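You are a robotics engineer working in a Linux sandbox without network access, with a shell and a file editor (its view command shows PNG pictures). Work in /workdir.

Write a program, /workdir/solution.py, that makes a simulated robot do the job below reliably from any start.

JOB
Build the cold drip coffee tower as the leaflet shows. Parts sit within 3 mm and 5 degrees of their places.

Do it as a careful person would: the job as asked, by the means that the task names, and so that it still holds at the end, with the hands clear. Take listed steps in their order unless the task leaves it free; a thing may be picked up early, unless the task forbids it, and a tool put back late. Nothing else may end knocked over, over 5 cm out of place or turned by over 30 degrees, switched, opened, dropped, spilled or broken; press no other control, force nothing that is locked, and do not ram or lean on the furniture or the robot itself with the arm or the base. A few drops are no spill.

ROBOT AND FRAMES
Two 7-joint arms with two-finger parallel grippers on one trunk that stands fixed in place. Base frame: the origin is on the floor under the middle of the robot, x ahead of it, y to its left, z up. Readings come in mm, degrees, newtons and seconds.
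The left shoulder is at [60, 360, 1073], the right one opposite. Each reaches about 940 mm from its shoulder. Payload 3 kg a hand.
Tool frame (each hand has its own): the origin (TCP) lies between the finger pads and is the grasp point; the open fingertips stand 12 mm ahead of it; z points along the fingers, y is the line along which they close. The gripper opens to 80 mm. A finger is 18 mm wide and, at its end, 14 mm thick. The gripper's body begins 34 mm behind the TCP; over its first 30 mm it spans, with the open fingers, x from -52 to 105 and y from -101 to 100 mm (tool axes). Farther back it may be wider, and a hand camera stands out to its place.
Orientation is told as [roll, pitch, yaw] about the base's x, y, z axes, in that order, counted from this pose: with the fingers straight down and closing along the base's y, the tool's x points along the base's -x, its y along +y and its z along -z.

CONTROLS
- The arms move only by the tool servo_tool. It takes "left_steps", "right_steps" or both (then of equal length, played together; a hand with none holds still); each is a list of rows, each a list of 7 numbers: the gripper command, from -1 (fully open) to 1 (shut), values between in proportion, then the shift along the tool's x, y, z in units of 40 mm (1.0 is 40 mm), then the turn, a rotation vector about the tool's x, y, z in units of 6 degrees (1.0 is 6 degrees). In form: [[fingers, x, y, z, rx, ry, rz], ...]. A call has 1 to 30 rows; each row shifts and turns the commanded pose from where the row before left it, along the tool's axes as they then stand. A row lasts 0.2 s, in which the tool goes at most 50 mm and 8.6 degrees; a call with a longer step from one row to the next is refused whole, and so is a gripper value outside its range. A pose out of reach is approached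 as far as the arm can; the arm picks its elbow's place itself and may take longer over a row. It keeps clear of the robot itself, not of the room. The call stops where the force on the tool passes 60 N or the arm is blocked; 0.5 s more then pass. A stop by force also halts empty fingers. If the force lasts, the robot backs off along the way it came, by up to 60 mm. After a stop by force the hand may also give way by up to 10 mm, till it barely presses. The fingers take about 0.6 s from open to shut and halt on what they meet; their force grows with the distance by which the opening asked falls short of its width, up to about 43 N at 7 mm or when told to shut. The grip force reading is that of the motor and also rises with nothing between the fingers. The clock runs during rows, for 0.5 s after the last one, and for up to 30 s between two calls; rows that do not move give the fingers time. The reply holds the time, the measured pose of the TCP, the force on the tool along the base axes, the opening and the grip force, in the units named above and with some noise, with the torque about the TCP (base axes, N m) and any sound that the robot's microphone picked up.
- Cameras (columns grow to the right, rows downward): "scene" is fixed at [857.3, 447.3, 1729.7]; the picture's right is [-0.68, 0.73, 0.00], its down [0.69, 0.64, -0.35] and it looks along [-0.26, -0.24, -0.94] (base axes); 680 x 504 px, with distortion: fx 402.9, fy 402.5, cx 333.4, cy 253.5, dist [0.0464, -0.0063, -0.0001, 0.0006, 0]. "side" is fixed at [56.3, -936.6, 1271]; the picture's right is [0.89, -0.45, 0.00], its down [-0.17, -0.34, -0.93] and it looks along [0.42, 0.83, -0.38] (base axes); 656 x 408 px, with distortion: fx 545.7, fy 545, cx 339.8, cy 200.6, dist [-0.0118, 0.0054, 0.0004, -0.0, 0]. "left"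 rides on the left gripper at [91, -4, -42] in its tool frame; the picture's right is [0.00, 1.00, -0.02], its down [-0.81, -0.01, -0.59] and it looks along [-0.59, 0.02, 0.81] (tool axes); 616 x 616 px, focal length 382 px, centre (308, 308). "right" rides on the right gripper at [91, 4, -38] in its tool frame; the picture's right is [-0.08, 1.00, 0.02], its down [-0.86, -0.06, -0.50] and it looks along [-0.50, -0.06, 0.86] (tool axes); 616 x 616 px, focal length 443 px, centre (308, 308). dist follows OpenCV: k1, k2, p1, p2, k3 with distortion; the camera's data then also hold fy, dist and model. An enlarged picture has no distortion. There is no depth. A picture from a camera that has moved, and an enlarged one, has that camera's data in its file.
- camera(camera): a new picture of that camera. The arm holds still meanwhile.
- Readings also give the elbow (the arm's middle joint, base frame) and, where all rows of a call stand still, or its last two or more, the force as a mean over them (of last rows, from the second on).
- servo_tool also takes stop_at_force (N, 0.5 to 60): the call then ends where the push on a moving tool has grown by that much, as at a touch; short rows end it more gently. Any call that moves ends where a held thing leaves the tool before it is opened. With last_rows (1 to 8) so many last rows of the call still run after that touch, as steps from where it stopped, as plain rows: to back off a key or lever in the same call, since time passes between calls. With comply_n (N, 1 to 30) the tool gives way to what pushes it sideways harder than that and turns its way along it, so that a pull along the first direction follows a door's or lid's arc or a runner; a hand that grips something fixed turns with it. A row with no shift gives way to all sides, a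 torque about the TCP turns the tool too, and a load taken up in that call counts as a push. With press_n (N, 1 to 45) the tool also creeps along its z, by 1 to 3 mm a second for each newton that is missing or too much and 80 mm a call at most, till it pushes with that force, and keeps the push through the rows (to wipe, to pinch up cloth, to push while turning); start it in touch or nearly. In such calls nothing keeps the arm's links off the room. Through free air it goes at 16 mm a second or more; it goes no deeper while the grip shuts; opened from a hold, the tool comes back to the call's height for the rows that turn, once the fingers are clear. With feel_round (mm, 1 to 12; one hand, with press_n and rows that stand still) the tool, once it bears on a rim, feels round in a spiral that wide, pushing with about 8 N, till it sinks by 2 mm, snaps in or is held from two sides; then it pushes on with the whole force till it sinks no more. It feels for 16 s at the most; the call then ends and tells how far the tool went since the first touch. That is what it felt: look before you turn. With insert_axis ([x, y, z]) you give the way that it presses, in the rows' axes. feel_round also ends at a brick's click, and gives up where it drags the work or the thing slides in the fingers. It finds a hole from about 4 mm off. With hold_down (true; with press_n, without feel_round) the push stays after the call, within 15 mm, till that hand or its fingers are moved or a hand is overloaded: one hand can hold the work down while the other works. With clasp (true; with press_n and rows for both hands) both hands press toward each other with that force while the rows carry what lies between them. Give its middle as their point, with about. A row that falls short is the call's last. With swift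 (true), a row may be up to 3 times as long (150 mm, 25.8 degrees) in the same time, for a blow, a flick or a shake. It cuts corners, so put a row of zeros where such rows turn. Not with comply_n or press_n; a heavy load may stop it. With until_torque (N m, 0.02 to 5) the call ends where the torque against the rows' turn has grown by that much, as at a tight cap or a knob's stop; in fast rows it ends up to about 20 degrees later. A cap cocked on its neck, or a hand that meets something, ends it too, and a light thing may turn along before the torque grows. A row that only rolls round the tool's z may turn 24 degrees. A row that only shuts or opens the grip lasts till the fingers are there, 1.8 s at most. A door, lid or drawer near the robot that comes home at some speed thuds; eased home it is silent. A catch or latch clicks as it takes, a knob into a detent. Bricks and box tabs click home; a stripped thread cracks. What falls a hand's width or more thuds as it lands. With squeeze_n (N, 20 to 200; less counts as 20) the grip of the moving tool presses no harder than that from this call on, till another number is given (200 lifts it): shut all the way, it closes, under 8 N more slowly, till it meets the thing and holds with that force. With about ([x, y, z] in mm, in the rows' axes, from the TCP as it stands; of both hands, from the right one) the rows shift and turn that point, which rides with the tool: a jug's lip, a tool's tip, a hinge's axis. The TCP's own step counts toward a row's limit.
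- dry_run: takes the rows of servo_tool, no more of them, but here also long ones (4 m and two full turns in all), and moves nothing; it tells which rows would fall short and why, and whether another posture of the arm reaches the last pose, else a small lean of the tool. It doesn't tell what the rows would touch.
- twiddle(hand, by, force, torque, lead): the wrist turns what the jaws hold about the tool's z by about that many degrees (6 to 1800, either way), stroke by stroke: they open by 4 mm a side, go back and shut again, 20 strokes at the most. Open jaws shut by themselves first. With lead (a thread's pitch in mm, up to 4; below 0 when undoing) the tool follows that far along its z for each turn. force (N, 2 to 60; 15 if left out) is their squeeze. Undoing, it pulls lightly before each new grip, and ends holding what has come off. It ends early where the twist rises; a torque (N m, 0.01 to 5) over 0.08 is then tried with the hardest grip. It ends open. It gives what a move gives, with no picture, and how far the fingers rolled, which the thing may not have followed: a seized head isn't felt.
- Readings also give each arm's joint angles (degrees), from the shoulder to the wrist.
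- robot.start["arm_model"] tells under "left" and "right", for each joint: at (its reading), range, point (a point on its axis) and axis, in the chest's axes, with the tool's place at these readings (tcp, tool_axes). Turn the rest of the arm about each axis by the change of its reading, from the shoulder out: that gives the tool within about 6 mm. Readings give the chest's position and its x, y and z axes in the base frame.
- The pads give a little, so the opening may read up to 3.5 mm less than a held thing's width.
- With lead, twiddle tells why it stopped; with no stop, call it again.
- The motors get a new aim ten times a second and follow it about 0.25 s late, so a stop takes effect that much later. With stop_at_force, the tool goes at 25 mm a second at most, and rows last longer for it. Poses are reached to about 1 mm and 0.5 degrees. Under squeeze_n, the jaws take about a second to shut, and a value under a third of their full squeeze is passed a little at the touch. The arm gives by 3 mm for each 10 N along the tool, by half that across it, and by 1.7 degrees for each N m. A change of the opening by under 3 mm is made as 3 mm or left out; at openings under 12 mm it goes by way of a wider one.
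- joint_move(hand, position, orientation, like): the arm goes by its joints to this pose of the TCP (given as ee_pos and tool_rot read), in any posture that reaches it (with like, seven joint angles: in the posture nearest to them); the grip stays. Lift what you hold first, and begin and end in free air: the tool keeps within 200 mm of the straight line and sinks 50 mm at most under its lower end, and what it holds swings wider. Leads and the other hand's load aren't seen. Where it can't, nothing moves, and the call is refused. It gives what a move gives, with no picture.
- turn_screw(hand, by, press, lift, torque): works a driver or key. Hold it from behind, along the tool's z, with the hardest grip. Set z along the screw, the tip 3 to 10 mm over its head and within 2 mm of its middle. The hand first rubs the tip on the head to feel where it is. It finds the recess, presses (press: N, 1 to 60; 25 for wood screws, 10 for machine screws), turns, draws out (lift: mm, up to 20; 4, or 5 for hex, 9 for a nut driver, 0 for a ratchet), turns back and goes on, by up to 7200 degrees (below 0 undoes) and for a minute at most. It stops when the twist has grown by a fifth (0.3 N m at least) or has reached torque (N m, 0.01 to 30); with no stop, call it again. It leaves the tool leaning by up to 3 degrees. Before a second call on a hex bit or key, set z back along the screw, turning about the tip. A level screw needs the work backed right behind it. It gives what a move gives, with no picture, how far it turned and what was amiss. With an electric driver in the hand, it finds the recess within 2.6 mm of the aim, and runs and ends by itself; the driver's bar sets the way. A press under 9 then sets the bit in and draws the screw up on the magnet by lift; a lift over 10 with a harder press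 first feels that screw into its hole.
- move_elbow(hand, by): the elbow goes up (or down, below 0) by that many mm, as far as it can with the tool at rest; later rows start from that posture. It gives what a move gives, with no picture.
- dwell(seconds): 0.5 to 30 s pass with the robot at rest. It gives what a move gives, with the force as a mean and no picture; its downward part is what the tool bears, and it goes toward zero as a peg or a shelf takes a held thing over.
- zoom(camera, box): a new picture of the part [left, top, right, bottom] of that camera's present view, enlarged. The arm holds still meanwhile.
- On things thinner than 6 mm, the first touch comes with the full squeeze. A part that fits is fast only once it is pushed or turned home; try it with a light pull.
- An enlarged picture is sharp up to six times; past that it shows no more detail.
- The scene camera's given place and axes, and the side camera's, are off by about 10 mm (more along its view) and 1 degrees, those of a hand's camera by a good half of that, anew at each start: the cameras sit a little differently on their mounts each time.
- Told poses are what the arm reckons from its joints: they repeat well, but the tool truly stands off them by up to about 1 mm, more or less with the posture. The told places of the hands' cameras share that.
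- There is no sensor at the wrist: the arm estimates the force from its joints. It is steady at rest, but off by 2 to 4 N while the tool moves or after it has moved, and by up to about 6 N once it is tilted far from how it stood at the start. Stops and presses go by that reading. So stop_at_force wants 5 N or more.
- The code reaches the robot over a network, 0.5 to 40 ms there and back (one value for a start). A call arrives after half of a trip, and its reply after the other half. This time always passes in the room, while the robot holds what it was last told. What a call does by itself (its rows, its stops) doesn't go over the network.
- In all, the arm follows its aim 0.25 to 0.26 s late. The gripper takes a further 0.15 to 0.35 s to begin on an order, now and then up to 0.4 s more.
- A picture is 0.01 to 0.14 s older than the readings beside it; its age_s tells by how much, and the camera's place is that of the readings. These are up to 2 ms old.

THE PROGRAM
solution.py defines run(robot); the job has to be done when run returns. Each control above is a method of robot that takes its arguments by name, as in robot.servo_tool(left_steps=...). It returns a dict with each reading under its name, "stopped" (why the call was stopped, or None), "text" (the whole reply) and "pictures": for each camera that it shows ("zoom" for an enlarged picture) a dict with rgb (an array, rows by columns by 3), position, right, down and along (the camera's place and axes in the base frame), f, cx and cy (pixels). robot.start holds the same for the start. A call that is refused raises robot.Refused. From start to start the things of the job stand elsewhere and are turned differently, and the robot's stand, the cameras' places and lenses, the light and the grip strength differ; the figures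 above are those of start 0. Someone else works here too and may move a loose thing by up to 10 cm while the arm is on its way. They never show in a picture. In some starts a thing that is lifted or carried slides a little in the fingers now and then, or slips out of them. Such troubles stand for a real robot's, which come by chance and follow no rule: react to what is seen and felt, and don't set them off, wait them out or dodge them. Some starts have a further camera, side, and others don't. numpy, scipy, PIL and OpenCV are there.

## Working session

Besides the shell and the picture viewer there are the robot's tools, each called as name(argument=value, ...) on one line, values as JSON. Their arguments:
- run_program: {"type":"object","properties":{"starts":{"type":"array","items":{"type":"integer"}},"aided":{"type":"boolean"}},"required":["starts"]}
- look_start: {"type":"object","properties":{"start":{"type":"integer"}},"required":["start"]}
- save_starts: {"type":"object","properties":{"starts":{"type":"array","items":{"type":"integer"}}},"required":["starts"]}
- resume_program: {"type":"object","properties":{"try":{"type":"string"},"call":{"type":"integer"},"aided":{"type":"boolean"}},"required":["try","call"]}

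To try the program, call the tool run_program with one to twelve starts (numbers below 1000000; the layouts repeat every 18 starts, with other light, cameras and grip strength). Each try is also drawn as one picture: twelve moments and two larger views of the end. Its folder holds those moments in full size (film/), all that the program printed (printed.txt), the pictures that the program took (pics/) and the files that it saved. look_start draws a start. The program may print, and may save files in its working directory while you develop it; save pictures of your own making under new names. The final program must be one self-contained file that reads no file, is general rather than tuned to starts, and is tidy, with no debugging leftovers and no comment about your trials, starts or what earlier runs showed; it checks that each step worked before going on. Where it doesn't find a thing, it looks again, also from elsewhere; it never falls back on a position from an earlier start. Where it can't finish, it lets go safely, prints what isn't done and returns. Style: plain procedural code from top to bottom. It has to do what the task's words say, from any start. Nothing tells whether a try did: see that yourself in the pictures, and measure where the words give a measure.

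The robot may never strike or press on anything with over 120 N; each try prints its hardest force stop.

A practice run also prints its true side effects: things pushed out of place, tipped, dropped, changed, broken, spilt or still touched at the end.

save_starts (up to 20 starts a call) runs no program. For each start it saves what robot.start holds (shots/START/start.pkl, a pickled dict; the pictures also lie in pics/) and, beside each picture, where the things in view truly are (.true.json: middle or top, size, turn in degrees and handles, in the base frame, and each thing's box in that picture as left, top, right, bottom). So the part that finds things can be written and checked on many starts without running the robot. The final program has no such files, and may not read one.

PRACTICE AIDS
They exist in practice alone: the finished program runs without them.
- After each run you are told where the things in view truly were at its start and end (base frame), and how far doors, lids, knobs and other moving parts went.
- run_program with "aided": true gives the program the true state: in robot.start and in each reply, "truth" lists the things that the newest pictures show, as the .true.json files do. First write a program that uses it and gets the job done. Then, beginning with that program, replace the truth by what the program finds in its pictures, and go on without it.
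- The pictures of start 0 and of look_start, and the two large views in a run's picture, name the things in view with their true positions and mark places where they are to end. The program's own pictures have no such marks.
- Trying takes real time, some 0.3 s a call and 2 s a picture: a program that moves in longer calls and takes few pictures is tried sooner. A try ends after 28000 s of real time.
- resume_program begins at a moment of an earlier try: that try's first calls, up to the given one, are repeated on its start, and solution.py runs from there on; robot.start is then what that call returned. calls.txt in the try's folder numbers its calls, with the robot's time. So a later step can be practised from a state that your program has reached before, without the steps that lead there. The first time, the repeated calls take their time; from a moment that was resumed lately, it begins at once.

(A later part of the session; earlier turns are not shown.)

```bash
cd /workdir && cat src/4_arms.py
```

```text
# ---------------------------------------------------------------------------------------------
# The arms: reach, room and routes
# ---------------------------------------------------------------------------------------------

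DOWN = frame(np.diag([-1.0, 1.0, -1.0]), 0.0)
EASY_POSTURE = np.array([10.0, 10.0, 0.0, 110.0, 0.0, 60.0, -45.0])
EASY_RANGE = np.array([110.0, 100.0, 90.0, 110.0, 160.0, 130.0, 260.0])
ROOMY = 40.0


def other(hand):
    return HANDS[1 - HANDS.index(hand)]


def tool_now(hand):
    rotation = Rotation.from_euler("xyz", W.reply[hand + "_tool_rot"], degrees=True).as_matrix()
    return frame(rotation, W.reply[hand + "_ee_pos"]) @ DOWN @ sag(hand, angles_now(hand)[None])[0]


def angles_now(hand):
    return np.array(W.reply[hand + "_joint angles"], float)


def forward(hand, angles):
    """Tool poses, joint places and joint axes for rows of joint angles."""
    arm, count = W.arms[hand], len(angles)
    poses, points, axes = np.tile(arm.chest, (count, 1, 1)), np.empty((count, 7, 3)), np.empty((count, 7, 3))
    for joint, (point, axis) in enumerate(zip(arm.points, arm.axes)):
        points[:, joint], axes[:, joint] = poses[:, :3, :3] @ point + poses[:, :3, 3], poses[:, :3, :3] @ axis
        turned = Rotation.from_rotvec(np.outer(angles[:, joint] - arm.at[joint], axis), degrees=True)
        poses[:, :3, :3] = poses[:, :3, :3] @ turned.as_matrix()
        poses[:, :3, 3] = points[:, joint] - poses[:, :3, :3] @ point
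    return poses @ arm.tool, points, axes


def tool_at(hand, angles):
    return forward(hand, angles[None])[0][0]


def strain(hand, angles):
    """How awkward postures are: far from the easy one, or near a joint's limit."""
    spare = np.minimum(angles - W.arms[hand].low, W.arms[hand].high - angles)
    return (((angles - EASY_POSTURE) / EASY_RANGE) ** 2 + np.maximum(1 - spare / 15, 0) ** 2).sum(axis=-1)


def span(first, second):
    """How far postures are apart."""
    return length((first - second) * (1, 1, 1, 1, 0.6, 0.6, 0.4))


def pose_keys(poses, strains):
    return np.c_[(poses[:, :3, 3] - 200 * poses[:, :3, 2]) / 250, poses[:, :3, 2], 0.6 * poses[:, :3, 0], 0.3 * strains]


def learn_arm(hand, start):
    """Read an arm's model and draw a stock of postures from which to solve for poses."""
    model = start["arm_model"][hand]
    low, high = np.array(model["range"], float).T + [[8], [-8]]
    low[3] = 36.0
    arm = W.arms[hand] = SimpleNamespace(
        at=model["at"], low=low, high=high, points=np.array(model["point"]), axes=unit(np.array(model["axis"])),
        tool=frame(Rotation.from_matrix(np.transpose(model["tool_axes"])).as_matrix(), model["tcp"]),
        chest=frame(np.transpose(start["chest axes"]), start["chest position"]))
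    stock = W.random.uniform(np.maximum(low, EASY_POSTURE - EASY_RANGE), np.minimum(high, EASY_POSTURE + EASY_RANGE),
                             (120000, 7))
    poses = forward(hand, stock)[0]
    ahead = poses[:, 0, 3] > 300
    arm.stock, arm.index = stock[ahead], cKDTree(pose_keys(poses[ahead], strain(hand, stock[ahead])))


def solve(hand, tools, angles, ease=0.0):
    """Joint angles for tool poses, found from the given ones, and their strain (inf if out of reach)."""
    arm = W.arms[hand]
    for step in range(14 if ease else 7):
        poses, points, axes = forward(hand, angles)
        error = np.c_[(tools[:, :3, 3] - poses[:, :3, 3]) / 250,
                      np.cross(poses[:, :3, :3], tools[:, :3, :3], axis=1).sum(axis=2) / 2]
        slopes = np.concatenate([np.cross(axes, poses[:, None, :3, 3] - points) / 250, axes], axis=2)
        inward = np.clip(angles, arm.low + 15, arm.high - 15) - angles
        drift = np.radians(ease * (step < 9) * (inward + (EASY_POSTURE - angles) * (70 / EASY_RANGE) ** 2))
        needed = error[..., None] - slopes.swapaxes(1, 2) @ drift[..., None]
        change = (slopes @ np.linalg.solve(slopes.swapaxes(1, 2) @ slopes + 0.002 * np.eye(6), needed))[..., 0] + drift
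        change /= np.maximum(1, abs(change).max(axis=1, keepdims=True) / 0.5)
        angles = np.clip(angles + np.degrees(change), arm.low, arm.high)
    return angles, np.where(length(error) < 0.003, strain(hand, angles), np.inf)


def postures(hand, tools, count):
    """For each tool pose, so many solutions in a row, with their strain."""
    nearest = W.arms[hand].index.query(pose_keys(tools, np.zeros(len(tools))), count)[1]
    return solve(hand, np.repeat(tools, count, axis=0), W.arms[hand].stock[nearest.ravel()], ease=0.6)


def finger_things(side, opening):
    base = turn(z=90 - 90 * side) @ shift(y=opening / 2)
    return [thing([box(8.75, 7, -6, 12)], base @ shift(y=7)),
            thing([box(9.5, 4.5, -23, 0)], base @ shift(y=10, z=-5) @ turn(x=32)),
            thing([box(10.5, 7.5, -39, -24)], base @ shift(y=18.5))]


def wrist_things(hand):
    """A hand without its fingers, in its tool frame. The camera comes last."""
    return [thing([box(20, 100, -62, -34), box(31, 102, -142, -54), box(13.5, 18, -86, -43, x=-38.5),
                   drum(46, -290, -95)], np.eye(4)),
            thing([box(32, 8, -8, 8)], shift(58, 0, -84) @ turn(y=-18)),
            thing([box(20, 17, -42, 0, x=2)], shift(*W.told_mount[hand][:3, 3]))]


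def spheres_in(items):
    """Spheres that fill things, as rows of x, y, z and radius."""
    rows = []
    for item, solid in ((item, solid) for item in items for solid in item.solids):
        half = np.array([solid.a, solid.b, (solid.high - solid.low) / 2])
        free, spacing = half - half.min(), max(half.min(), 8.0)
        grid = np.array(list(itertools.product(*(np.linspace(-f, f, int(2 * f / spacing + 1.9)) for f in free))))
        if solid.round:
            grid[:, :2] *= np.minimum(1, free[0] / (length(grid[:, :2]) + 1e-9))[:, None]
        centres = apply(item.pose, grid + (solid.x, 0, solid.low + half[2]))
        rows.append(np.c_[centres, np.full(len(grid), half.min())])
    return np.vstack(rows)


def carried(poses, spheres):
    """Spheres taken along to each of a stack of poses."""
    return np.dstack([apply(poses, spheres[:, :3]), np.tile(spheres[:, 3], (len(poses), 1))])


def hand_spheres(hand, tools, openings):
    """Spheres that fill a hand's body, and others that fill its fingers, at each tool pose."""
    fingers = []
    for side in (-1, 1):
        fingers.append(carried(tools, spheres_in(finger_things(side, 0.0))))
        fingers[-1][..., :3] += (side * np.reshape(openings, (-1, 1)) / 2 * tools[:, :3, 1])[:, None]
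    return carried(tools, spheres_in(wrist_things(hand))), np.hstack(fingers)


def arm_spheres(hand, angles):
    """Spheres round the arm from the elbow to the wrist, for each posture."""
    _, points, axes = forward(hand, angles)
    elbow, wrist, across = points[:, 3], points[:, 4], axes[:, 5] * -SIDES[hand]
    back = axes[:, 4] * np.sign(((elbow - wrist) * axes[:, 4]).sum(axis=1, keepdims=True))
    spheres = [(points[:, 2], 70), (elbow, 100), *((wrist + far * back, 60) for far in (0, 75, 150, 225, 300))]
    spheres += [(wrist + far * back + out * across, size) for far, out, size in ((0, 75, 58), (75, 85, 40), (150, 70, 40))]
    return np.stack([np.c_[centres, np.full(len(centres), size)] for centres, size in spheres], axis=1)


def robot_things(hand, tool, angles, opening):
    """An arm and its hand as things. The camera comes last."""
    links = [thing([drum(0.9 * size, -0.9 * size, 0.9 * size)], shift(*centre))
             for *centre, size in arm_spheres(hand, angles[None])[0]]
    own = finger_things(-1, opening) + finger_things(1, opening) + wrist_things(hand)
    return links + [moved(item, tool @ item.pose) for item in own]


def robot_now(hand):
    return robot_things(hand, tool_now(hand), angles_now(hand), W.reply[hand + "_gripper_width"])


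def gaps(spheres, items):
    """For each row of spheres, the least distance to the things, up to ROOMY."""
    flat = spheres.reshape(-1, 4)
    least, low, high = np.full(len(flat), ROOMY), flat.min(axis=0), flat.max(axis=0)
    for item in items:
        middle, radius = ball(item)
        if length(middle - np.clip(middle, low[:3], high[:3])) < radius + high[3] + ROOMY:
            near = np.flatnonzero(length(flat[:, :3] - middle) < radius + flat[:, 3] + least)
            local = (flat[near, :3] - item.pose[:3, 3]) @ item.pose[:3, :3]
            for solid in item.solids if len(near) else ():
                least[near] = np.minimum(least[near], solid_distance(solid, local) - flat[near, 3])
    return least.reshape(len(spheres), -1).min(axis=1)


def heights(spheres):
    """For each row of spheres, the least height over the table."""
    return (spheres[..., 2] - spheres[..., 3]).min(axis=1) - W.table


def tightness(gap, least):
    """The cost of a gap: endless below the least that will do, and fading as it widens."""
    return np.where(gap < least, np.inf, 14 / (np.clip(gap, least, ROOMY) - least + 3) - 14 / (ROOMY - least + 3))


def trespass(spheres):
    """The cost of reaching into room that the survey did not show to be empty."""
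    cells = (spheres[..., :3] - W.room.corner) / W.room.cell
    spare = ndimage.map_coordinates(W.room.spare, np.moveaxis(cells, -1, 0), order=1, mode="nearest") - spheres[..., 3]
    return np.maximum(15 - spare.min(axis=1), 0) / 10


def judge_paths(hand, paths, openings, obstacles):
    """The cost of each short path of tool poses (inf if blocked or out of reach) and the joint angles at its end."""
    costs, ends = np.zeros(len(paths)), np.zeros((len(paths), 7))
    shoulder = apply(W.arms[hand].chest, W.arms[hand].points[:1])
    costs[(length(paths[..., :3, 3] - 207 * paths[..., :3, 2] - shoulder) > 806).any(axis=1)] = np.inf
    for tools in paths.swapaxes(0, 1):
        live = np.flatnonzero(np.isfinite(costs))
        if not len(live):
            return costs, ends
        body, fingers = hand_spheres(hand, tools[live], openings[live])
        gap = np.minimum(gaps(np.hstack([body, fingers]), obstacles), heights(body) - 3)
        costs[live] = np.maximum(costs[live], tightness(np.where(heights(fingers) > 0, gap, 0), 0.5) + trespass(body))
    angles, worst = postures(hand, paths[live, 0], 3)
    for tools in paths[live].swapaxes(0, 1):
        before = angles
        angles, strains = solve(hand, np.repeat(tools, 3, axis=0), angles)
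        links = arm_spheres(hand, angles)
        cramp = tightness(np.minimum(gaps(links, obstacles), heights(links)), 5) + trespass(links)
        worst = np.maximum(worst, strains + cramp + (abs(angles - before).max(axis=1) / 30) ** 2)
    best = 3 * np.arange(len(live)) + worst.reshape(-1, 3).argmin(axis=1)
    costs[live], ends[live] = costs[live] + worst[best], angles[best]
    return costs, ends


def judge_postures(hand, angles, obstacles):
    """For each posture, the least gap round the arm and what it holds, and any other cost of passing through it."""
    tools = forward(hand, angles)[0]
    spheres, cost = [*hand_spheres(hand, tools, W.reply[hand + "_gripper_width"]), arm_spheres(hand, angles)], 0.0
    if hand in W.held:
        item, poses = W.items[W.held[hand].name], tools @ inverse(W.held[hand].pose)
        spheres.append(carried(poses, spheres_in([moved(item, np.eye(4))])))
        cost = (lean(poses) / (12 if item.kind == "grounds glass" else 45)) ** 2 * item.solids[0].round
    spheres = np.hstack(spheres)
    return np.minimum(gaps(spheres, obstacles), heights(spheres)), np.minimum(cost, 8) + trespass(spheres)


def find_route(hand, goal, obstacles):
    """Postures through which the arm gets to the goal posture in straight, free moves. Empty if none is found."""
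    ends = np.array([angles_now(hand), goal])
    shares = W.random.uniform(-0.15, 1.15, (150, 1)).clip(0, 1)
    between = ends[0] + shares * (ends[1] - ends[0])
    tools, (start, end) = forward(hand, between)[0], forward(hand, ends)[0]
    tools[:, :3, 3] = start[:3, 3] + shares * (end[:3, 3] - start[:3, 3])
    tools[:, :3, 3] += W.random.normal((-70, 0, 100), (70, 80, 80), (150, 3)) * W.random.uniform(0.2, 1.6, (150, 1))
    if hand in W.held and W.items[W.held[hand].name].solids[0].round:
        upright = Rotation.from_rotvec(np.cross((tools @ inverse(W.held[hand].pose))[:, :3, 2], UP))
        tools[:, :3, :3] = upright.as_matrix() @ tools[:, :3, :3]
    nodes = np.vstack([ends, solve(hand, tools, between)[0]])
    shortfalls = 6 - judge_postures(hand, ends, obstacles)[0]

    def risk_of(angles):
        """A gap may be narrow only close to an end at which it is so already."""
        gap, cost = judge_postures(hand, angles, obstacles)
        allowance = np.maximum(shortfalls - length(angles[:, None] - ends) * (0.5 + shortfalls.clip(0) / 30), 0)
        return cost + 3 * tightness(gap + allowance.max(axis=1), 3)

    risks = risk_of(nodes)
    given = min(risks[:2].max(), 8.0)
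    risks = np.r_[0, 0, np.maximum(risks[2:] - given / 2, 0)]
    spans = span(nodes[:, None], nodes)
    costs, checked = 0.4 + spans / 100 + np.maximum.outer(risks, risks), np.zeros(spans.shape, bool)
    for _ in range(250):
        previous = dijkstra(costs, indices=1, return_predecessors=True)[1]
        if previous[0] < 0:
            break
        route = [0]
        while route[-1] != 1:
            route.append(previous[route[-1]])
        legs = [leg for leg in zip(route, route[1:]) if not checked[leg]]
        if not legs:
            return [stop for a, b in zip(route, route[1:])
                    for stop in np.linspace(nodes[a], nodes[b], int(spans[a, b] / 60) + 2)[1:]]
        for a, b in legs:
            risk = risk_of(np.linspace(nodes[a], nodes[b], int(spans[a, b] / 2.5) + 3))
            own = max(min(risk[k], 8.0) * (node < 2) for k, node in ((0, a), (-1, b)))
            costs[a, b] = costs[b, a] = 0.4 + spans[a, b] / 100 * (1 + risk.mean()) + 2 * max(risk.max() - own, 0)
            checked[a, b] = checked[b, a] = True
        costs[~checked] *= 1.03
    return []
```

```bash
cd /workdir && cat src/5_plan.py src/6_moves.py
```

```text
# ---------------------------------------------------------------------------------------------
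# Choosing hands and grasps
# ---------------------------------------------------------------------------------------------

# In the leaflet's order: the height of each part's seat over the table, the heights over that seat
# at which it enters a close fit, and the parts that it fits into.
STEPS = {
    "upright": SimpleNamespace(height=7.6, gates=[20.4], mates=["base"]),
    "carafe": SimpleNamespace(height=23, gates=[5], mates=["base"]),
    "pale shelf": SimpleNamespace(height=122.3, gates=[116.3, 96.3], mates=["upright"]),
    "grounds glass": SimpleNamespace(height=124.3, gates=[12], mates=["pale shelf"]),
    "shower screen": SimpleNamespace(height=166.3, gates=[20], mates=["grounds glass", "pale shelf"]),
    "dark shelf": SimpleNamespace(height=218.5, gates=[20], mates=["upright"]),
    "water tank": SimpleNamespace(height=220.5, gates=[12], mates=["dark shelf"]),
    "drip valve": SimpleNamespace(height=212.5, gates=[96, 16], mates=["water tank", "dark shelf"]),
    "tank lid": SimpleNamespace(height=301.5, gates=[39, 7], mates=["drip valve", "water tank", "dark shelf"]),
}

UPRIGHTS = ["first upright", "second upright"]
ORDER = UPRIGHTS + list(STEPS)[1:]

# How far the tool is lifted and drawn back just before a grasp, and after letting go.
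NEAR, AWAY = (18, 8), (10, 80)

SLANTS, TILTS = range(-45, 46, 15), range(-90, 91, 15)


def grasp(place, width, tilt, cost=0.0):
    """A grasp with the pads' middle at a place in the part's frame, closing along its y and tilted about it."""
    return SimpleNamespace(pose=place @ DOWN @ turn(y=tilt) @ shift(z=-3), width=width, cost=cost)


def pad_drop(tilt):
    """How far the lowest corner of a tilted pad lies under its middle."""
    return 9 * np.cos(np.radians(tilt)) + 8.75 * abs(np.sin(np.radians(tilt)))


def upright_grasps():
    """Across an upright as it lies on the table, or by its faces."""
    across = [grasp(shift(z=z * W.tall) @ turn(y=90) @ shift(z=pad_drop(tilt) + 1.2 - 6 * W.wide) @ turn(z=yaw),
                    width * W.wide, tilt, cost + (tilt / 50) ** 2)
              for z, width, cost in ((65, 60, 0.4), (95, 60, 0), (135, 34, 1), (195, 34, 3))
              for yaw in (0, 180) for tilt in SLANTS]
    return across + [grasp(shift(z=z * W.tall) @ turn(z=90), 12 * W.wide, tilt, cost)
                     for z, cost in ((100, 0), (145, 0.5), (205, 1)) for tilt in TILTS[::2]]


def shelf_grasps(kind):
    """Across a shelf, from its hole to an end or a side, or by its faces."""
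    hole, grasps = SHAPES[kind][0].holes[-1].a * W.wide, []
    for tilt in SLANTS:
        height, cost = pad_drop(tilt) + 1.2, (tilt / 50) ** 2
        grasps += [grasp(shift(x * W.wide, 0, height), 60 * W.wide, tilt, cost + abs(x) / 50) for x in (-68, -35, 0, 35, 68)]
        inner = np.sqrt(hole ** 2 - (8.75 / np.cos(np.radians(tilt))) ** 2)
        grasps += [grasp(turn(z=yaw) @ shift(0, side * (outer + inner) / 2, height), outer - inner, tilt, cost + 2.5)
                   for yaw, outer in ((90, 80 * W.wide), (0, 30 * W.wide)) for side in (-1, 1)]
    faces = ((73, 0, -30), (73, 0, 0), (73, 0, 30), (73, 23, 45), (-73, 23, 135),
             *itertools.product((-33, 33), (21,), (60, 90, 120)))
    return grasps + [grasp(shift(x * W.wide, y * W.wide, 7 * W.tall) @ turn(z=yaw) @ turn(y=90) @ turn(z=roll),
                           14 * W.tall, 0) for x, y, yaw in faces for roll in (-90, 90)]


def round_grasps(kind):
    if kind == "shower screen":
        return [grasp(shift(z=20 * W.tall + pad_drop(tilt) - abs(tilt) / 15), 7 * W.wide, tilt, (tilt / 30) ** 2)
                for tilt in SLANTS]
    if kind == "tank lid":
        return [grasp(shift(z=7.5 * W.tall + pad_drop(tilt)), 62 * W.wide, tilt, (tilt / 70) ** 2) for tilt in TILTS]
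    holds = {"carafe": ((76, 47), (30, 60)), "grounds glass": ((52, 54), (24, 54)),
             "water tank": ((76, 62), (40, 62)), "drip valve": ((118, 12), (65, 6))}[kind]
    return [grasp(shift(short * np.sign(tilt), 0, z * W.tall), width * W.wide, tilt, 0.5 * rank + short / 6)
            for rank, (z, width) in enumerate(holds) for tilt in TILTS
            for short in ((0, 2.5, 5) if kind == "carafe" and not rank and abs(tilt) > 40 else (0,))]


def grasps_of(item):
    """The grasps in which the open hand clears the part itself."""
    grasps = (upright_grasps() if item.kind == "upright" else
              shelf_grasps(item.kind) if item.kind.endswith("shelf") else round_grasps(item.kind))
    spheres = np.hstack(hand_spheres("left", np.array([option.pose for option in grasps]), open_for(grasps)))
    clear = gaps(spheres, [moved(item, np.eye(4))]) > 1.5
    return [option for option, free in zip(grasps, clear) if free and option.width < 76]


def symmetries(kind, step=15):
    """The turns that leave a part as it is."""
    return np.array([turn(z=yaw) for yaw in range(0, 360, step if SHAPES[kind][0].round else 180)])


def open_for(grasps, spare=8):
    return np.array([min(max(option.width, 8) + spare, 80) for option in grasps])


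def raised(poses, height, back=0.0):
    """Tool poses lifted and drawn back along the tool."""
    return shift(z=height) @ poses @ shift(z=-back)


def seat_of(name):
    return W.items["base"].pose @ shift(W.sides.get(name, 0) * SLOT * W.wide, 0, STEPS[W.items[name].kind].height * W.tall)


def kit_without(*names):
    return [item for name, item in W.items.items() if name not in names]


def surroundings(*names):
    return kit_without(*names) + W.fixtures


def obstacles_for(hand, name):
    """What is in a hand's way while it handles a part and the other hand watches."""
    angles = W.post[other(hand)]
    return surroundings(name) + robot_things(other(hand), tool_at(other(hand), angles), angles, 80)


def best_turns(hand, grasps, turns, costs, ends):
    """For each grasp, the cheapest of its symmetric turns."""
    best = costs.reshape(len(grasps), -1).argmin(axis=1)
    return [SimpleNamespace(hand=hand, grasp=option, turn=turns[k], cost=costs[row * len(turns) + k] + option.cost / 2,
                            angles=ends[row * len(turns) + k]) for row, (option, k) in enumerate(zip(grasps, best))]


def pick_options(hand, name, grasps, places):
    """For each grasp, the best way to take a part with it, on the way to the posture in which it is placed."""
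    item = W.items[name]
    turns = symmetries(item.kind)
    tools = np.concatenate([item.pose @ turns @ option.pose for option in grasps])
    paths = np.stack([tools, raised(tools, 50), raised(tools, *NEAR), raised(tools, 45, 35)], axis=1)
    costs, ends = judge_paths(hand, paths, np.repeat(open_for(grasps), len(turns)), obstacles_for(hand, name))
    onward = np.repeat([move.angles if np.isfinite(move.cost) else EASY_POSTURE for move in places], len(turns), axis=0)
    return best_turns(hand, grasps, turns, costs + (span(ends, onward) / 120) ** 2, ends)


def hover_height(kind):
    return STEPS[kind].gates[0] * W.tall + 6


def place_options(hand, name, grasps, seat):
    item = W.items[name]
    turns, hover = symmetries(item.kind), hover_height(item.kind)
    tools = np.concatenate([seat @ turns @ option.pose for option in grasps])
    stations = (0, 0), (3, 25), AWAY, (hover / 2, 0), (hover, 0), (hover + 10, 30), (hover + 25, 80)
    paths = np.stack([raised(tools, *station) for station in stations], axis=1)
    openings = np.repeat(open_for(grasps, -2 if item.kind == "carafe" else 3), len(turns))
    costs, ends = judge_paths(hand, paths, openings, obstacles_for(hand, name))
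    live, spheres = np.flatnonzero(np.isfinite(costs)), spheres_in([moved(item, seat)])
    for station in (-2, -1) if len(live) else ():
        load = carried(paths[live, station] @ inverse(tools[live]), spheres)
        costs[live] += tightness(gaps(load, surroundings(name)), 4) / 2
    return best_turns(hand, grasps, turns, costs, ends)


def cheapest(options, count):
    return sorted((option for option in options if np.isfinite(option.cost)), key=lambda option: option.cost)[:count]


def pairings(kind, giver, given, grasps):
    """For each grasp, its cheapest turn in which the other hand can take the part from the giver."""
    turns, taker = symmetries(kind, 45), other(giver)
    tools = np.concatenate([inverse(given.pose) @ turns @ option.pose for option in grasps])
    opening, openings = open_for([given])[0], np.repeat(open_for(grasps), len(turns))
    in_the_way = wrist_things(giver) + finger_things(-1, opening) + finger_things(1, opening)
    gap = np.min([gaps(np.hstack(hand_spheres(taker, poses, openings)), in_the_way)
                  for poses in (tools, tools @ shift(z=-40), shift(z=40) @ tools)], axis=0)
    costs = 2 * tightness(gap, 4) + 4 * np.maximum(tools[:, 2, 2], 0) ** 2
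    return best_turns(taker, grasps, turns, costs, tools)


def meeting(name, giver, given, taken):
    """Where in the air two hands best meet with these grasps: the giver's and the taker's postures and the cost."""
    item, taker, count = W.items[name], other(giver), 200
    rotations = Rotation.from_quat(W.random.normal(size=(count, 4)) * ((0, 0, 1, 1) if item.solids[0].round else 1))
    places = W.random.uniform((400, -130, W.table + 180), (640, 160, W.table + 420), (count, 3))
    poses = np.array([frame(rotation, place) for rotation, place in zip(rotations.as_matrix(), places)])
    offers, takes = poses @ given.pose, poses @ taken.turn @ taken.grasp.pose
    opening = np.full(count, 80.0)
    giving = judge_paths(giver, np.stack([offers @ shift(z=-60), offers], axis=1), opening, surroundings(name))
    taking = judge_paths(taker, np.stack([takes, takes @ shift(z=-60)], axis=1), opening, surroundings(name))
    found = []
    for k in np.argsort(giving[0] + taking[0])[:5]:
        cost = giving[0][k] + taking[0][k]
        for first, second, angles, across in ((giver, taker, giving[1][k], taking[1][k]),
                                              (taker, giver, taking[1][k], giving[1][k])):
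            body = robot_things(first, (offers if first == giver else takes)[k], angles, 80)
            cost += 2 * tightness(gaps(arm_spheres(second, across[None]), body), 15)[0]
        found.append(SimpleNamespace(**{**vars(taken), "cost": cost / 2, "offer": giving[1][k], "angles": taking[1][k]}))
    return min(found, key=lambda option: option.cost)


def plan(name, seat):
    """The cheapest way to get a part to its seat: a pick, any handovers and the placing. Empty if there is none."""
    item = W.items[name]
    grasps = grasps_of(item)
    picks, places, ways = {}, {}, []
    for hand in HANDS:
        own = [W.held[hand]] if hand in W.held else []
        places[hand] = place_options(hand, name, own + grasps, seat)
        picks[hand] = ([SimpleNamespace(hand=hand, grasp=option, cost=0.0) for option in own] if W.held else
                       pick_options(hand, name, grasps, places[hand]))
        ways += zip(picks[hand], places[hand])

    def total(way):
        return sum(move.cost for move in way) + 1.5 * (len(way) - 2) if way else np.inf

    best = min(ways, key=total)
    for handovers in (1, 2):
        if total(best) < 3 + 3 * handovers:
            break
        ways = []
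        for hand in HANDS:
            ends = cheapest(places[other(hand) if handovers == 1 else hand], 14 if handovers == 1 else 4)
            backward = [pairings(item.kind, hand, end.grasp, grasps) for end in ends if handovers == 2]
            for pick in cheapest(picks[hand], 12 // handovers if ends else 0):
                if handovers == 1:
                    passes = pairings(item.kind, hand, pick.grasp, [end.grasp for end in ends])
                    ways += [(pick, taken, end) for taken, end in zip(passes, ends)]
                    continue
                passes = pairings(item.kind, hand, pick.grasp, grasps)
                ways += [(pick, taken, SimpleNamespace(hand=hand, grasp=end.grasp, turn=inverse(back.turn), cost=back.cost), end)
                         for end, backs in zip(ends, backward) for taken, back in zip(passes, backs)]
        for way in sorted(ways, key=total)[:6]:
            if total(way) + handovers < total(best):
                met = [meeting(name, before.hand, before.grasp, taken) for before, taken in zip(way, way[1:-1])]
                for move, taken in zip(met, way[1:]):
                    move.cost += taken.cost
                best = min(best, (way[0], *met, way[-1]), key=total)
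    return (best if np.isfinite(total(best)) else ()), total(best)


def cost_in_turn(name, pose):
    """What it will cost to install a part from a pose, once the parts before it are in place."""
    items, held = W.items, W.held
    W.items = {**items, **{key: moved(items[key], seat_of(key)) for key in ORDER[:ORDER.index(name)]}}
    W.items[name], W.held = moved(items[name], pose), {}
    cost = plan(name, seat_of(name))[1]
    W.items, W.held = items, held
    return cost


def order_uprights():
    """Name the uprights, and give them their slots, in the order that is easiest."""
    lying, choices = [W.items[name] for name in UPRIGHTS], []
    for pair, side in itertools.product((lying, lying[::-1]), (-1, 1)):
        W.items.update(zip(UPRIGHTS, pair))
        W.sides = dict(zip(UPRIGHTS, (side, -side)))
        choices.append((sum(min(cost_in_turn(name, W.items[name].pose), 30) for name in UPRIGHTS), pair, W.sides))
    _, pair, W.sides = min(choices, key=lambda choice: choice[0])
    W.items.update(zip(UPRIGHTS, pair))


# ---------------------------------------------------------------------------------------------
# Moving and looking
# ---------------------------------------------------------------------------------------------

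class Setback(Exception):
    """A step went wrong in a way that another attempt may mend."""


def command(control, **arguments):
    """Run a control, keep its readings and move held parts along. Tells whether it was stopped."""
    W.reply = getattr(W.robot, control)(**arguments)
    for hand, hold in W.held.items():
        W.items[hold.name] = moved(W.items[hold.name], tool_now(hand) @ inverse(hold.pose))
    return bool(W.reply["stopped"])


def set_opening(hand, opening):
    W.grip[hand] = float(np.clip(1 - opening / 40, -1, 1))
    command("servo_tool", **{hand + "_steps": [[W.grip[hand], 0, 0, 0, 0, 0, 0]] * 4})


def glide(hand, target, step=12.0, force=None):
    """Move the tool straight to a pose, by so much a row. Tells whether it met something on the way."""
    start = tool_now(hand)
    way, spin = target[:3, 3] - start[:3, 3], turn_between(start, target)
    count = int(max(length(way) / step, length(spin) / 2)) + 1
    rows = [np.r_[W.grip[hand], way @ (start @ turn(*spin * k / count))[:3, :3] / count / 40, spin / count / 6].tolist()
            for k in range(count)]
    guard = {"stop_at_force": force} if force else {}
    return any(command("servo_tool", **{hand + "_steps": rows[k:k + 30]}, **guard) for k in range(0, count, 30))


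def settle(hand, target):
    """Bring the tool exactly to a pose close by. The joints stick and slip, so each correction is a partial one."""
    for _ in range(6):
        tool = tool_now(hand)
        way, spin = target[:3, 3] - tool[:3, 3], turn_between(tool, target)
        if length(way * (1, 1, 0.4)) < 0.3 and length(spin) < 0.2:
            break
        share = 1.0 if length(way) > 1.2 or length(spin) > 0.7 else 0.6
        glide(hand, shift(*share * way) @ tool @ turn(*share * spin), 4)


def swing(hand, angles):
    """Move an arm by its joints to a posture. Tells whether the robot took the order."""
    tool = tool_at(hand, angles)
    orientation = Rotation.from_matrix((tool @ DOWN)[:3, :3]).as_euler("xyz", degrees=True)
    try:
        if command("joint_move", hand=hand, position=tool[:3, 3].tolist(), orientation=orientation.tolist(),
                   like=angles.tolist()):
            raise Setback("the arm was stopped on its way")
    except W.robot.Refused:
        return False
    return True


def check_grip(hand):
    if hand in W.held and W.reply[hand + "_gripper_width"] < 1.5:
        raise Setback(f"the {W.held.pop(hand).name} slipped out of the fingers")


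def travel(hand, goal):
    """Take an arm through free air to a posture."""
    obstacles = surroundings(*(hold.name for hold in W.held.values() if hold.hand == hand)) + robot_now(other(hand))
    for _ in range(5):
        if abs(goal - angles_now(hand)).max() < 12 and length((tool_at(hand, goal) - tool_now(hand))[:, 3]) < 4:
            return
        for angles in find_route(hand, goal, obstacles):
            if not swing(hand, angles):
                break
            check_grip(hand)
    raise Setback("there is no free route")


def look(camera, spot=None, radius=None):
    """A view from a camera: all that it sees, or enlarged to a sphere round a spot."""
    lens, whole = W.lens[camera], spot is None
    size = np.array(lens["rgb"].shape[1::-1])
    if not whole:
        local = apply(inverse(tool_now(camera) @ mount(camera) if camera in HANDS else W.scene), [spot])[0]
        local[2] = max(local[2], 1)
        half = max(lens["f"] * radius * length(local) / local[2] ** 2, size[0] / 12)
        middle = np.clip(lens["f"] * local[:2] / local[2] + (lens["cx"], lens["cy"]), half, size - half)
        whole = half > 0.45 * size.min()
    if whole and camera in HANDS:
        return make_view(W.robot.camera(camera=camera)["pictures"][camera], camera)
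    corners = np.r_[0, 0, size] if whole else np.r_[middle - half, middle + half].astype(int)
    return make_view(W.robot.zoom(camera=camera, box=corners.tolist())["pictures"]["zoom"], camera)


def viewpoint(hand, eyes, spot, dislike, obstacles):
    """The best posture in which a hand's camera looks from one of the eye points at a spot, or None."""
    along = unit(spot - eyes)
    right = unit(np.cross(W.random.normal(size=eyes.shape), along))
    cameras = np.array([frame(np.c_[x, np.cross(z, x), z], eye) for x, z, eye in zip(right, along, eyes)])
    tools = cameras @ turn(x=-6) @ inverse(mount(hand))
    costs, angles = judge_paths(hand, tools[:, None], np.full(len(tools), 80.0), obstacles)
    costs = costs + dislike(tools[:, :3, 3])
    return angles[costs.argmin()] if np.isfinite(costs.min()) else None


def choose_posts():
    """For each hand, a posture out of the way from which it watches the tower."""
    tower = W.items["base"].pose[:3, 3] + 170 * UP
    for hand, side in zip(HANDS, (1, -1)):
        def in_the_way(places):
            return (np.maximum(380 - length((places - tower)[:, :2]), 0) / 40 + np.maximum(places[:, 0] - 380, 0) / 100
                    + np.maximum(330 - side * places[:, 1], 0) / 100)

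        eyes = W.random.uniform((280, 220, W.table + 280), (500, 440, W.table + 480), (400, 3)) * (1, side, 1)
        W.post[hand] = viewpoint(hand, eyes, tower, in_the_way, surroundings())


def room_limits():
    """The robot's own stand, and the left side of the room beyond the kit: a wall, a door and its lever."""
    edge = max(550, 160 + max(ball(item)[0][1] for item in W.items.values()))
    stand = [thing([drum(110, 600, 1180)], shift(60, side * 360)) for side in (-1, 1)]
    return stand + [thing([box(90, 120, 0, 1900), box(190, 520, 0, 760)], shift()),
                    thing([box(400, 100, 0, 2000)], shift(900, edge + 90)),
                    thing([box(900, 100, 0, 2000)], shift(480, edge + 50) @ turn(z=12) @ shift(y=100)),
                    thing([box(140, 100, 190, 380)], shift(410, edge + 80, W.table))]
```

```bash
cd /workdir && cat src/7_sight.py src/8_job.py src/dev.py
```

```text
# ---------------------------------------------------------------------------------------------
# Keeping track of where things are
# ---------------------------------------------------------------------------------------------

# The left hand's survey poses, which the right hand mirrors: x, y, height, roll, pitch and yaw.
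SURVEY = [(540, 300, 0, 0, 5, 15), (690, 300, -20, 5, 14, 0), (670, 280, -30, 15, 0, -65),
          (540, 70, 0, 0, -18, 0), (620, 80, -20, 0, 12, 0), (620, -10, -30, -20, 0, 55)]

# How far a part may have moved in the fingers, and the share of its edges from which a thing counts as seen.
PLAY = [1.6, 0.5, 1.6, 0.8, 2.5, 0.8]
SEEN = 0.35


def swing_to(hand, position, orientation):
    tool = frame(Rotation.from_euler("xyz", orientation, degrees=True).as_matrix(), position) @ DOWN
    angles = angles_now(hand)[None]
    for _ in range(2):
        angles = solve(hand, tool[None], angles, ease=0.3)[0]
    swing(hand, angles[0])


def aim_scene_camera():
    """Find the table's colour in the scene camera, and that camera's true pose from the parts that it shows."""
    parts = kit_without()
    middles = np.array([ball(item)[0] for item in parts])
    view = look("scene")
    table = W.random.dirichlet(np.full(len(parts), 0.2), (60, 60)) @ middles
    colours, seen = plan_layers([view], on_level(table[..., :2], W.table), lambda view: view.rgb)
    W.white["scene"] = np.median(colours[seen > 0], axis=0)
    pivot = shift(*middles.mean(axis=0))
    for spread in ([14, 14, 12, 0.3, 0.3, 0.8], [3, 3, 8, 0.8, 0.8, 0.3]):
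        seen = max((fit([view], parts, [], spread, pivot) for _ in range(2)), key=lambda result: result.share)
        W.scene = view.pose = inverse(motion_of(seen.change, pivot)) @ view.pose
    return view


def survey():
    """Look over the table with both hands, and find the kit and what stands round it."""
    height, views = np.mean([tool_now(hand)[2, 3] for hand in HANDS]) + 90, []
    swing_to("right", (400, -360, height), (0, 0, 0))
    for hand, side in SIDES.items():
        set_opening(hand, 54)
        for x, y, z, roll, pitch, yaw in SURVEY:
            swing_to(hand, (x, 80 + side * y, height + z), (side * roll, pitch, side * yaw))
            command("dwell", seconds=0.6)
            views.append(look(hand))
        swing_to(hand, (400, side * 360, height), (0, 0, 0))
    marks = calibrate(views)
    find_table(views)
    measure_kit(views)
    W.fixtures = [find_leaflet(marks)]
    for name in ["base", *UPRIGHTS, "pale shelf", "dark shelf", "valve holder", "tank lid", "grounds glass",
                 "water tank", "carafe", "shower screen"]:
        kind, side = ("upright", 90) if name in UPRIGHTS else (name, 0)
        W.items[name] = locate(views, kind, kit_without(), side).items[0]
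    W.items["drip valve"] = part("drip valve", W.items["valve holder"].pose @ shift(z=4 * W.tall))
    W.fixtures += room_limits()
    W.room = SimpleNamespace(corner=np.zeros(3), cell=1000, spare=np.full((2, 2, 2), 200.0))
    choose_posts()
    for hand in HANDS:
        travel(hand, W.post[hand])
    views.append(aim_scene_camera())


def misfit(name, pose):
    """How far a part's middle is from where it would be in a pose, and by what angle it is turned from it."""
    item = W.items[name]
    angle = lean(inverse(pose) @ item.pose) if item.solids[0].round else length(turn_between(pose, item.pose))
    return length(ball(item)[0] - ball(moved(item, pose))[0]), angle


def over_seat(name):
    return W.items[name].pose[2, 3] - seat_of(name)[2, 3]


def correct(names, motion):
    """Move what is believed of things."""
    W.items.update({name: moved(W.items[name], motion @ W.items[name].pose) for name in names})
    for hand, hold in W.held.items():
        hold.pose = inverse(W.items[hold.name].pose) @ tool_now(hand)


def refit(views, name, spread, pivot=None, beyond=0.0):
    """Set a part where the views show it, if that is beyond so much from where it was. Tells whether they do."""
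    seen = best_fit(views, [W.items[name]], kit_without(name), spread, pivot)
    if seen.share > SEEN and max(misfit(name, seen.items[0].pose)) >= beyond:
        correct([name], seen.items[0].pose @ inverse(W.items[name].pose))
    return seen.share > SEEN


def sight_joint(name, hand):
    """Measure a part against the tower with all three cameras.

    Each camera is a little off, so a view is trusted mainly for how the two lie to each other in it.
    """
    item, step = W.items[name], STEPS[W.items[name].kind]
    gate = seat_of(name) @ shift(z=step.gates[-1] * W.tall * (over_seat(name) > 8))
    middle, across = ball(item)[0], max(max(solid.a, solid.b) for solid in item.solids)
    spot, radius = (middle + gate[:3, 3]) / 2, length(middle - gate[:3, 3]) / 2 + max(across, 35) + 30
    views = [look(camera, spot, radius) for camera in (hand, other(hand), "scene")]
    pivot, play = (tool_now(hand), PLAY) if hand in W.held else (shift(*middle), [2.5] * 6)
    refit(views[:1], name, play, pivot, beyond=4)
    mates = [key for key in W.built if W.items[key].kind in step.mates and key != name]
    normal, pull = np.diag(np.r_[2, 2, 1.5, 0.01, 0.01, 1, play, [0.7] * 3, [2.5] * 6] ** -2.0), np.zeros(21)
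    for body, (label, names, centre, tilt) in enumerate((("tower", mates, gate, 0), (name, [name], pivot, 1.5))):
        fits = [fit([view], [W.items[key] for key in names], kit_without(*names), [2.2] * 3 + [tilt, tilt, 1], centre)
                for view in views]
        if not any(seen.share > SEEN and seen.count > 15 for seen in fits):
            raise Setback(f"the {label} is not where it should be")
        for number, seen in enumerate(fits):
            if seen.share > SEEN and seen.count > 15:
                mix = np.eye(6, 21, 6 * body)
                mix[:3, 12 + 3 * number:15 + 3 * number] = centre[:3, :3].T
                ray = np.r_[(inverse(centre) @ views[number].pose)[:3, 3], 0, 0, 0]
                doubt = np.eye(6) * (0.2 / seen.share) ** 2 + np.outer(ray, ray) * 0.012 ** 2
                soften = mix.T @ np.linalg.inv(np.eye(6) + seen.normal[:6, :6] @ doubt)
                normal, pull = normal + soften @ seen.normal[:6, :6] @ mix, pull + soften @ seen.pull[:6]
    change = np.linalg.solve(normal, pull)
    correct([key for key in W.built if key != name], motion_of(change[:6], gate))
    correct([name], motion_of(change[6:12], pivot))


def look_at(spot):
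    """A view of a spot on the table from somewhere above it, by an empty hand. None if no hand gets there."""
    hand = max((hand for hand in HANDS if hand not in W.held), key=lambda hand: SIDES[hand] * (spot[1] - 50))
    travel(other(hand), W.post[other(hand)])
    eyes = spot + W.random.uniform((-260, -180, 300), (0, 180, 420)) + W.random.normal(0, 40, (200, 3))
    angles = viewpoint(hand, eyes, spot, lambda places: 0, obstacles_for(hand, None))
    if angles is not None:
        travel(hand, angles)
        command("dwell", seconds=0.5)
    return look(hand)


def search(name):
    """Look for a part round where it was last, and then all over the table, until it is clearly seen."""
    item, views = W.items[name], []
    sides = (0, 90, 180) if item.solids[0].round else (90 * (item.kind == "upright"),)
    spots = [ball(item)[0][:2]] * 3 + list(itertools.product((600, 800), (-250, -20, 210, 440)))
    for hand in HANDS:
        travel(hand, W.post[hand])
    views.append(look("scene"))
    for spot in spots:
        views.append(look_at(np.r_[spot, W.table]))
        fits = [locate(views, item.kind, kit_without(name), side) for side in sides]
        fits.append(best_fit(views, [item], kit_without(name), [4] * 6))
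        found = max(fits, key=lambda result: result.share * min(result.count, 60)).items[0]
        views.append(look_at(ball(found)[0]))
        seen = best_fit(views[-2:], [found], kit_without(name), [2, 2, 1, 1, 1, 2])
        if seen.share > 0.5 and seen.count > 40:
            return correct(W.built if name == "base" else [name], seen.items[0].pose @ inverse(item.pose))
    raise Setback(f"the {name} is nowhere to be seen")


# ---------------------------------------------------------------------------------------------
# The job
# ---------------------------------------------------------------------------------------------

# Offsets at which a close fit is tried, spiralling outward.
PECKS = [0.6 * np.sqrt(k) * np.array([np.cos(2.4 * k), np.sin(2.4 * k)]) for k in range(14)]
PATIENCE = 12


def grip(name, move):
    """Close on a part, and tell from the opening whether it is held."""
    set_opening(move.hand, 0)
    if not -4.5 < W.reply[move.hand + "_gripper_width"] - move.grasp.width < 3.5:
        set_opening(move.hand, open_for([move.grasp])[0])
        return False
    W.held[move.hand] = SimpleNamespace(**vars(move.grasp), name=name, hand=move.hand)
    return True


def let_go(hand, lift, back):
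    set_opening(hand, open_for([W.held.pop(hand)], 5)[0])
    glide(hand, raised(tool_now(hand), lift, back), 6)


def pick(name, move):
    """Take a part from the table, looking at it twice on the way in."""
    hand, item = move.hand, W.items[name]
    spread = [2, 2, 0.6, *[1.0 * (item.kind == "drip valve")] * 2, 2 * (lean(item.pose) > 45 or not item.solids[0].round)]
    set_opening(hand, open_for([move.grasp])[0])
    travel(hand, move.angles)
    command("dwell", seconds=0.5)
    start = tool_now(hand)
    for station, step in ((NEAR, 5), ((0, 0), 2)):
        seen = refit([look(hand, ball(item)[0], ball(item)[1] + 30)], name, spread)
        target = raised(W.items[name].pose @ move.turn @ move.grasp.pose, *station)
        if not seen or misfit(name, item.pose)[0] > 10 or glide(hand, target, step, force=6):
            glide(hand, start, 6)
            raise Setback(f"the {name} is not where it was")
    held = grip(name, move)
    glide(hand, raised(tool_now(hand), 50), 4)
    if not held:
        raise Setback(f"the fingers missed the {name}")
    check_grip(hand)


def hand_over(name, move):
    taker, giver = move.hand, other(move.hand)
    travel(giver, move.offer)
    command("dwell", seconds=0.5)
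    sight_held(giver)
    set_opening(taker, open_for([move.grasp], 12)[0])
    travel(taker, move.angles)
    command("dwell", seconds=0.5)
    check_grip(giver)
    refit([look(taker)], name, [2, 2, 2, 0.5, 0.5, 0.5], tool_now(taker))
    target = W.items[name].pose @ move.turn @ move.grasp.pose
    glide(taker, raised(target, 0, 35), 5, force=7)
    if glide(taker, target, 3, force=7) or not grip(name, move):
        glide(taker, raised(target, 0, 60))
        raise Setback(f"the other hand missed the {name}")
    let_go(giver, 0, 60)
    travel(giver, W.post[giver])
    check_grip(taker)


def sight_held(hand):
    """Measure how a part sits in the fingers. Where it has slid far, the way ahead has to be planned anew."""
    check_grip(hand)
    name = W.held[hand].name
    before = W.items[name].pose
    refit([look(hand)], name, PLAY, tool_now(hand))
    if max(misfit(name, before)) > 6:
        raise Setback(f"the {name} has slid in the fingers")


def line_up(name, move, offset):
    """Bring a held part to an offset from its seat, looking and correcting until it is there."""
    for _ in range(4):
        check_grip(move.hand)
        sight_joint(name, move.hand)
        goal = seat_of(name) @ shift(*offset) @ move.turn
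        if max(misfit(name, tool_now(move.hand) @ inverse(move.grasp.pose))) > 7:
            raise Setback(f"the {name} has slid in the fingers")
        if max(misfit(name, goal)) < 3:
            return settle(move.hand, goal @ W.held[move.hand].pose)
        glide(move.hand, goal @ W.held[move.hand].pose, 5, force=8)
    raise Setback(f"the {name} does not come over its seat")


def enter(name, move, gate):
    """Ease a held part into a close fit. Where it lands on the rim, lift it and try a little to the side."""
    hand = move.hand
    for x, y in PECKS:
        line_up(name, move, (x, y, gate + 3))
        above = tool_now(hand)
        if not glide(hand, raised(above, -12), 0.5, force=7) or over_seat(name) < max(gate - 7, 2):
            return
        glide(hand, above, 3)
    raise Setback(f"the {name} does not go into its seat")


def insert(name, move):
    """Lower a held part through its close fits until the seat bears it, and see that it is there."""
    hand = move.hand
    for gate in STEPS[W.items[name].kind].gates:
        enter(name, move, gate * W.tall)
    for _ in range(3):
        seated = raised(tool_now(hand), -over_seat(name))
        if over_seat(name) < 4 or not glide(hand, raised(seated, 3), 3, force=7):
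            glide(hand, raised(seated, -8), 0.5, force=5)
        sight_joint(name, hand)
        note("before release", name, move)
        if over_seat(name) < 2.5:
            return
        settle(hand, shift(z=over_seat(name) + 1.5) @ seat_of(name) @ move.turn @ W.held[hand].pose)
    raise Setback(f"the {name} sticks above its seat")


def place(name, move):
    hand = move.hand
    travel(hand, move.angles)
    command("dwell", seconds=0.5)
    start = tool_now(hand)
    try:
        insert(name, move)
    except Setback:
        if hand in W.held:
            glide(hand, raised(tool_now(hand), max(hover_height(W.items[name].kind) - over_seat(name), 0)), 4, force=12)
        glide(hand, start, 5, force=12)
        raise
    let_go(hand, *AWAY)
    sight_joint(name, hand)
    note("after release", name, move)
    distance, angle = misfit(name, seat_of(name) @ move.turn)
    if distance > 4 or angle > 5:
        raise Setback(f"the {name} sits askew")
    W.items[name] = moved(W.items[name], seat_of(name))
    W.built.append(name)


def install(name):
    way, _ = plan(name, seat_of(name))
    if not way:
        raise Setback(f"no free way was found for the {name}")
    travel(other(way[0].hand), W.post[other(way[0].hand)])
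    if not W.held:
        pick(name, way[0])
    for move in way[1:-1]:
        hand_over(name, move)
    place(name, way[-1])


def take_stock(name):
    """After a setback, see where the tower and the part at hand now are."""
    for hand in HANDS:
        travel(hand, W.post[hand])
    base = W.items["base"]
    seen = best_fit([look(camera, ball(base)[0], 160) for camera in (*HANDS, "scene")], [base], kit_without("base"),
                    sliding("base", 3, 2))
    if seen.share > SEEN:
        correct(W.built, seen.items[0].pose @ inverse(base.pose))
    else:
        search("base")
    if not W.held:
        search(name)


def build():
    """Install the parts in the leaflet's order, taking stock and trying again after each setback."""
    setbacks, unsure = 0, False
    for name in ORDER:
        while name not in W.built:
            try:
                if unsure:
                    take_stock(name)
                unsure = False
                install(name)
            except Setback as setback:
                print("Setback:", setback)
                setbacks, unsure = setbacks + 1, True
                if setbacks > PATIENCE:
                    raise


def begin(robot):
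    vars(W).clear()
    W.robot, W.reply, W.random, W.lens = robot, robot.start, np.random.default_rng(0), robot.start["pictures"]
    W.arms, W.items, W.held, W.post, W.told_mount, W.built = {}, {}, {}, {}, {}, ["base"]
    W.grip, W.trim = {hand: -1.0 for hand in HANDS}, {hand: np.zeros(13) for hand in HANDS}
    W.scene, W.table = camera_pose(W.lens["scene"]), 0.0
    for hand in HANDS:
        learn_arm(hand, robot.start)
        W.told_mount[hand] = inverse(tool_now(hand)) @ camera_pose(W.lens[hand])


def run(robot):
    begin(robot)
    try:
        survey()
        order_uprights()
        build()
    except Setback as setback:
        print("Not done:", setback)
    for hand in HANDS:
        travel(hand, W.post[hand])


# ---- dev wrapper
import pickle as _pk, time as _tm, sys as _sys, traceback as _tb, copy as _cp
np.set_printoptions(suppress=True, precision=1, linewidth=200, legacy='1.25')
_L = dict(fits=[], pics=0, states=[], path=[])
def _wrap(name):
    def deco(f):
        g = globals()[name]; globals()[name] = lambda *a, **k: f(g, *a, **k)
    return deco
def _strip(v): return SimpleNamespace(**{k: x for k, x in vars(v).items() if k not in ('rgb', 'features', 'free')})
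@_wrap('look')
def _(g, *a, **k):
    v = g(*a, **k); v.n = _L['pics']; _L['pics'] += 1; _L.setdefault('views', []).append(_strip(v)); _L['views'][-1].reply = {k: x for k, x in W.reply.items() if k not in ('pictures', 'text', 'arm_model')}; return v
@_wrap('fit')
def _(g, views, items, others, spread, pivot=None):
    r = g(views, items, others, spread, pivot)
    if W.post and _sys._getframe(2).f_code.co_name not in ('locate', '<listcomp>'):
        _L['fits'].append(([_strip(v) for v in views], items, list(others), spread, pivot, r.items))
        print('   fit#%d' % (len(_L['fits']) - 1), items[0].kind, [v.camera[0] + str(v.n) for v in views], 'sh %.2f n %d' % (r.share, r.count), r.change[:6])
    return r
@_wrap('command')
def _(g, c, **k):
    r = g(c, **k)
    _L['path'].append((c, W.reply['clock'], [angles_now(h) for h in HANDS], [W.reply[h + '_gripper_width'] for h in HANDS], [W.reply[h + '_ft_force'] for h in HANDS], [W.reply[h + '_torque'] for h in HANDS]))
    x = ' '.join(l for l in W.reply['text'].split('\n') if not l.startswith(('left_', 'right_', 'chest', 'clock', 'hardest', 'stops so')) and 'joints allow' not in l)
    if x and 'changed by as much as was asked' not in x or 'sound' in x: print('   !', c, W.reply['clock'], x[:250])
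    _L['path'][-1] += (x,)
    return r
@_wrap('glide')
def _(g, hand, target, step=12.0, force=None):
    a = tool_now(hand); f = np.array(W.reply[hand + '_ft_force']); r = g(hand, target, step, force); b = tool_now(hand)
    if _sys._getframe(2).f_code.co_name != 'settle': print('   glide', hand[0], W.reply['clock'], _sys._getframe(2).f_code.co_name, (target - a)[:3, 3], 'left', (target - b)[:3, 3], '%.1f' % length(turn_between(b, target)), 'dF', W.reply[hand + '_ft_force'] - f, 'w', W.reply[hand + '_gripper_width'], 'HIT' * r)
    return r
@_wrap('swing')
def _(g, hand, q):
    r = g(hand, q)
    if W.post: print('   swing', hand[0], W.reply['clock'], tool_now(hand)[:3, 3].round(), q.round(), 'dq %.0f' % abs(q - angles_now(hand)).max(), 'w', W.reply[hand + '_gripper_width'], '' if r else 'REFUSED')
    return r
@_wrap('grip')
def _(g, name, move):
    r = g(name, move); print('   grip', name, '%.1f' % move.grasp.width, W.reply[move.hand + '_gripper_width'], W.reply[move.hand + '_gripper_force'], r); return r
def _desc(m):
    p = m.grasp.pose; return '%s[%d,%d,%d t%d %s w%d]%.1f' % (m.hand[0], *p[:3, 3], 180.4 - lean(p), '^' if p[2, 0] > .01 else 'v' if p[2, 0] < -.01 else '-', m.grasp.width, m.cost)
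def _state(): return _cp.deepcopy({k: v for k, v in vars(W).items() if k not in ('robot', 'arms', 'room', 'reply')} | {'reply': {k: v for k, v in W.reply.items() if k != 'pictures'}})
for _n in ('pick', 'hand_over', 'place'):
    @_wrap(_n)
    def _(g, name, move, _n=_n):
        _L['states'].append((_n, name, move, _state()))
        print(_n.upper(), name, _desc(move), 't', W.reply['clock'], 'state', len(_L['states']) - 1, 'call', W.robot.n); return g(name, move)
def _true(name):
    it = W.items[name]; c = ball(it)[0]
    T = [t for t in _L.get('truth', []) if it.kind in t['name']]
    return min(T, key=lambda t: length(t['centre'] - c)) if T else None
def note(tag, name, move):
    seat = seat_of(name) @ move.turn; it = W.items[name]; t = _true(name); b = _true('base')
    print(' ', tag, name, 'off', (ball(it)[0] - ball(moved(it, seat))[0]) @ W.items['base'].pose[:3, :3], 'ang %.1f' % misfit(name, seat)[1],
          '' if not (t and b) else ('TRUE err', ball(it)[0] - t['centre'], 'tilt', t['tilt'], 'foot %.1f' % ((t['foot_top_z'][0] - b['foot_top_z'][0]) / _L['tall'])))
class _Robot:
    def __init__(s, r): s.r = r; s.start = r.start; s.Refused = r.Refused; s.n = 0
    def __getattr__(s, k):
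        def f(**a):
            o = getattr(s.r, k)(**a); s.n += 1
            if k in ('camera', 'zoom') and o.get('truth'):
                T = o['truth']['things'] if isinstance(o['truth'], dict) else o['truth']
                _L.setdefault('truths', {})[_L['pics']] = T
                _L['truth'] = T + [t for t in _L.get('truth', []) if t['name'] not in [u['name'] for u in T]]
                for t in T:
                    if 'upright' in t['name']: _L['tall'] = max(t['size']) / 231
            return o
        return f
@_wrap('survey')
def _(g):
    g(); print('SURVEY table %.1f wide %.3f tall %.3f' % (W.table, W.wide, W.tall), {k[:8]: ball(v)[0][:2].round().tolist() for k, v in W.items.items()})
@_wrap('run')
def _(g, robot):
    import io, contextlib
    out = io.StringIO()
    with contextlib.redirect_stdout(out):
        try: g(_Robot(robot))
        except Exception: print('CRASH', _tb.format_exc())
    open('dev.txt', 'w').write(out.getvalue()); _L['end'] = _state(); _L['room'] = getattr(W, 'room', None)
    _L['start'] = {k: v for k, v in robot.start.items() if k != 'pictures'}
    _pk.dump(_L, open('dev.pkl', 'wb'))
    print([l[:110] for l in out.getvalue().split('\n') if l and not l.startswith((' ', 'PICK', 'HAND_', 'PLACE', 'SURVEY', 'before', 'after'))][-5:])
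PATIENCE = 4
@_wrap('sight_joint')
def _(g, name, hand):
    a = (inverse(seat_of(name)) @ W.items[name].pose)[:3, 3]; g(name, hand); b = inverse(seat_of(name)) @ W.items[name].pose
    print('   joint', a, '->', b[:3, 3], 'lean %.1f' % lean(b))
```

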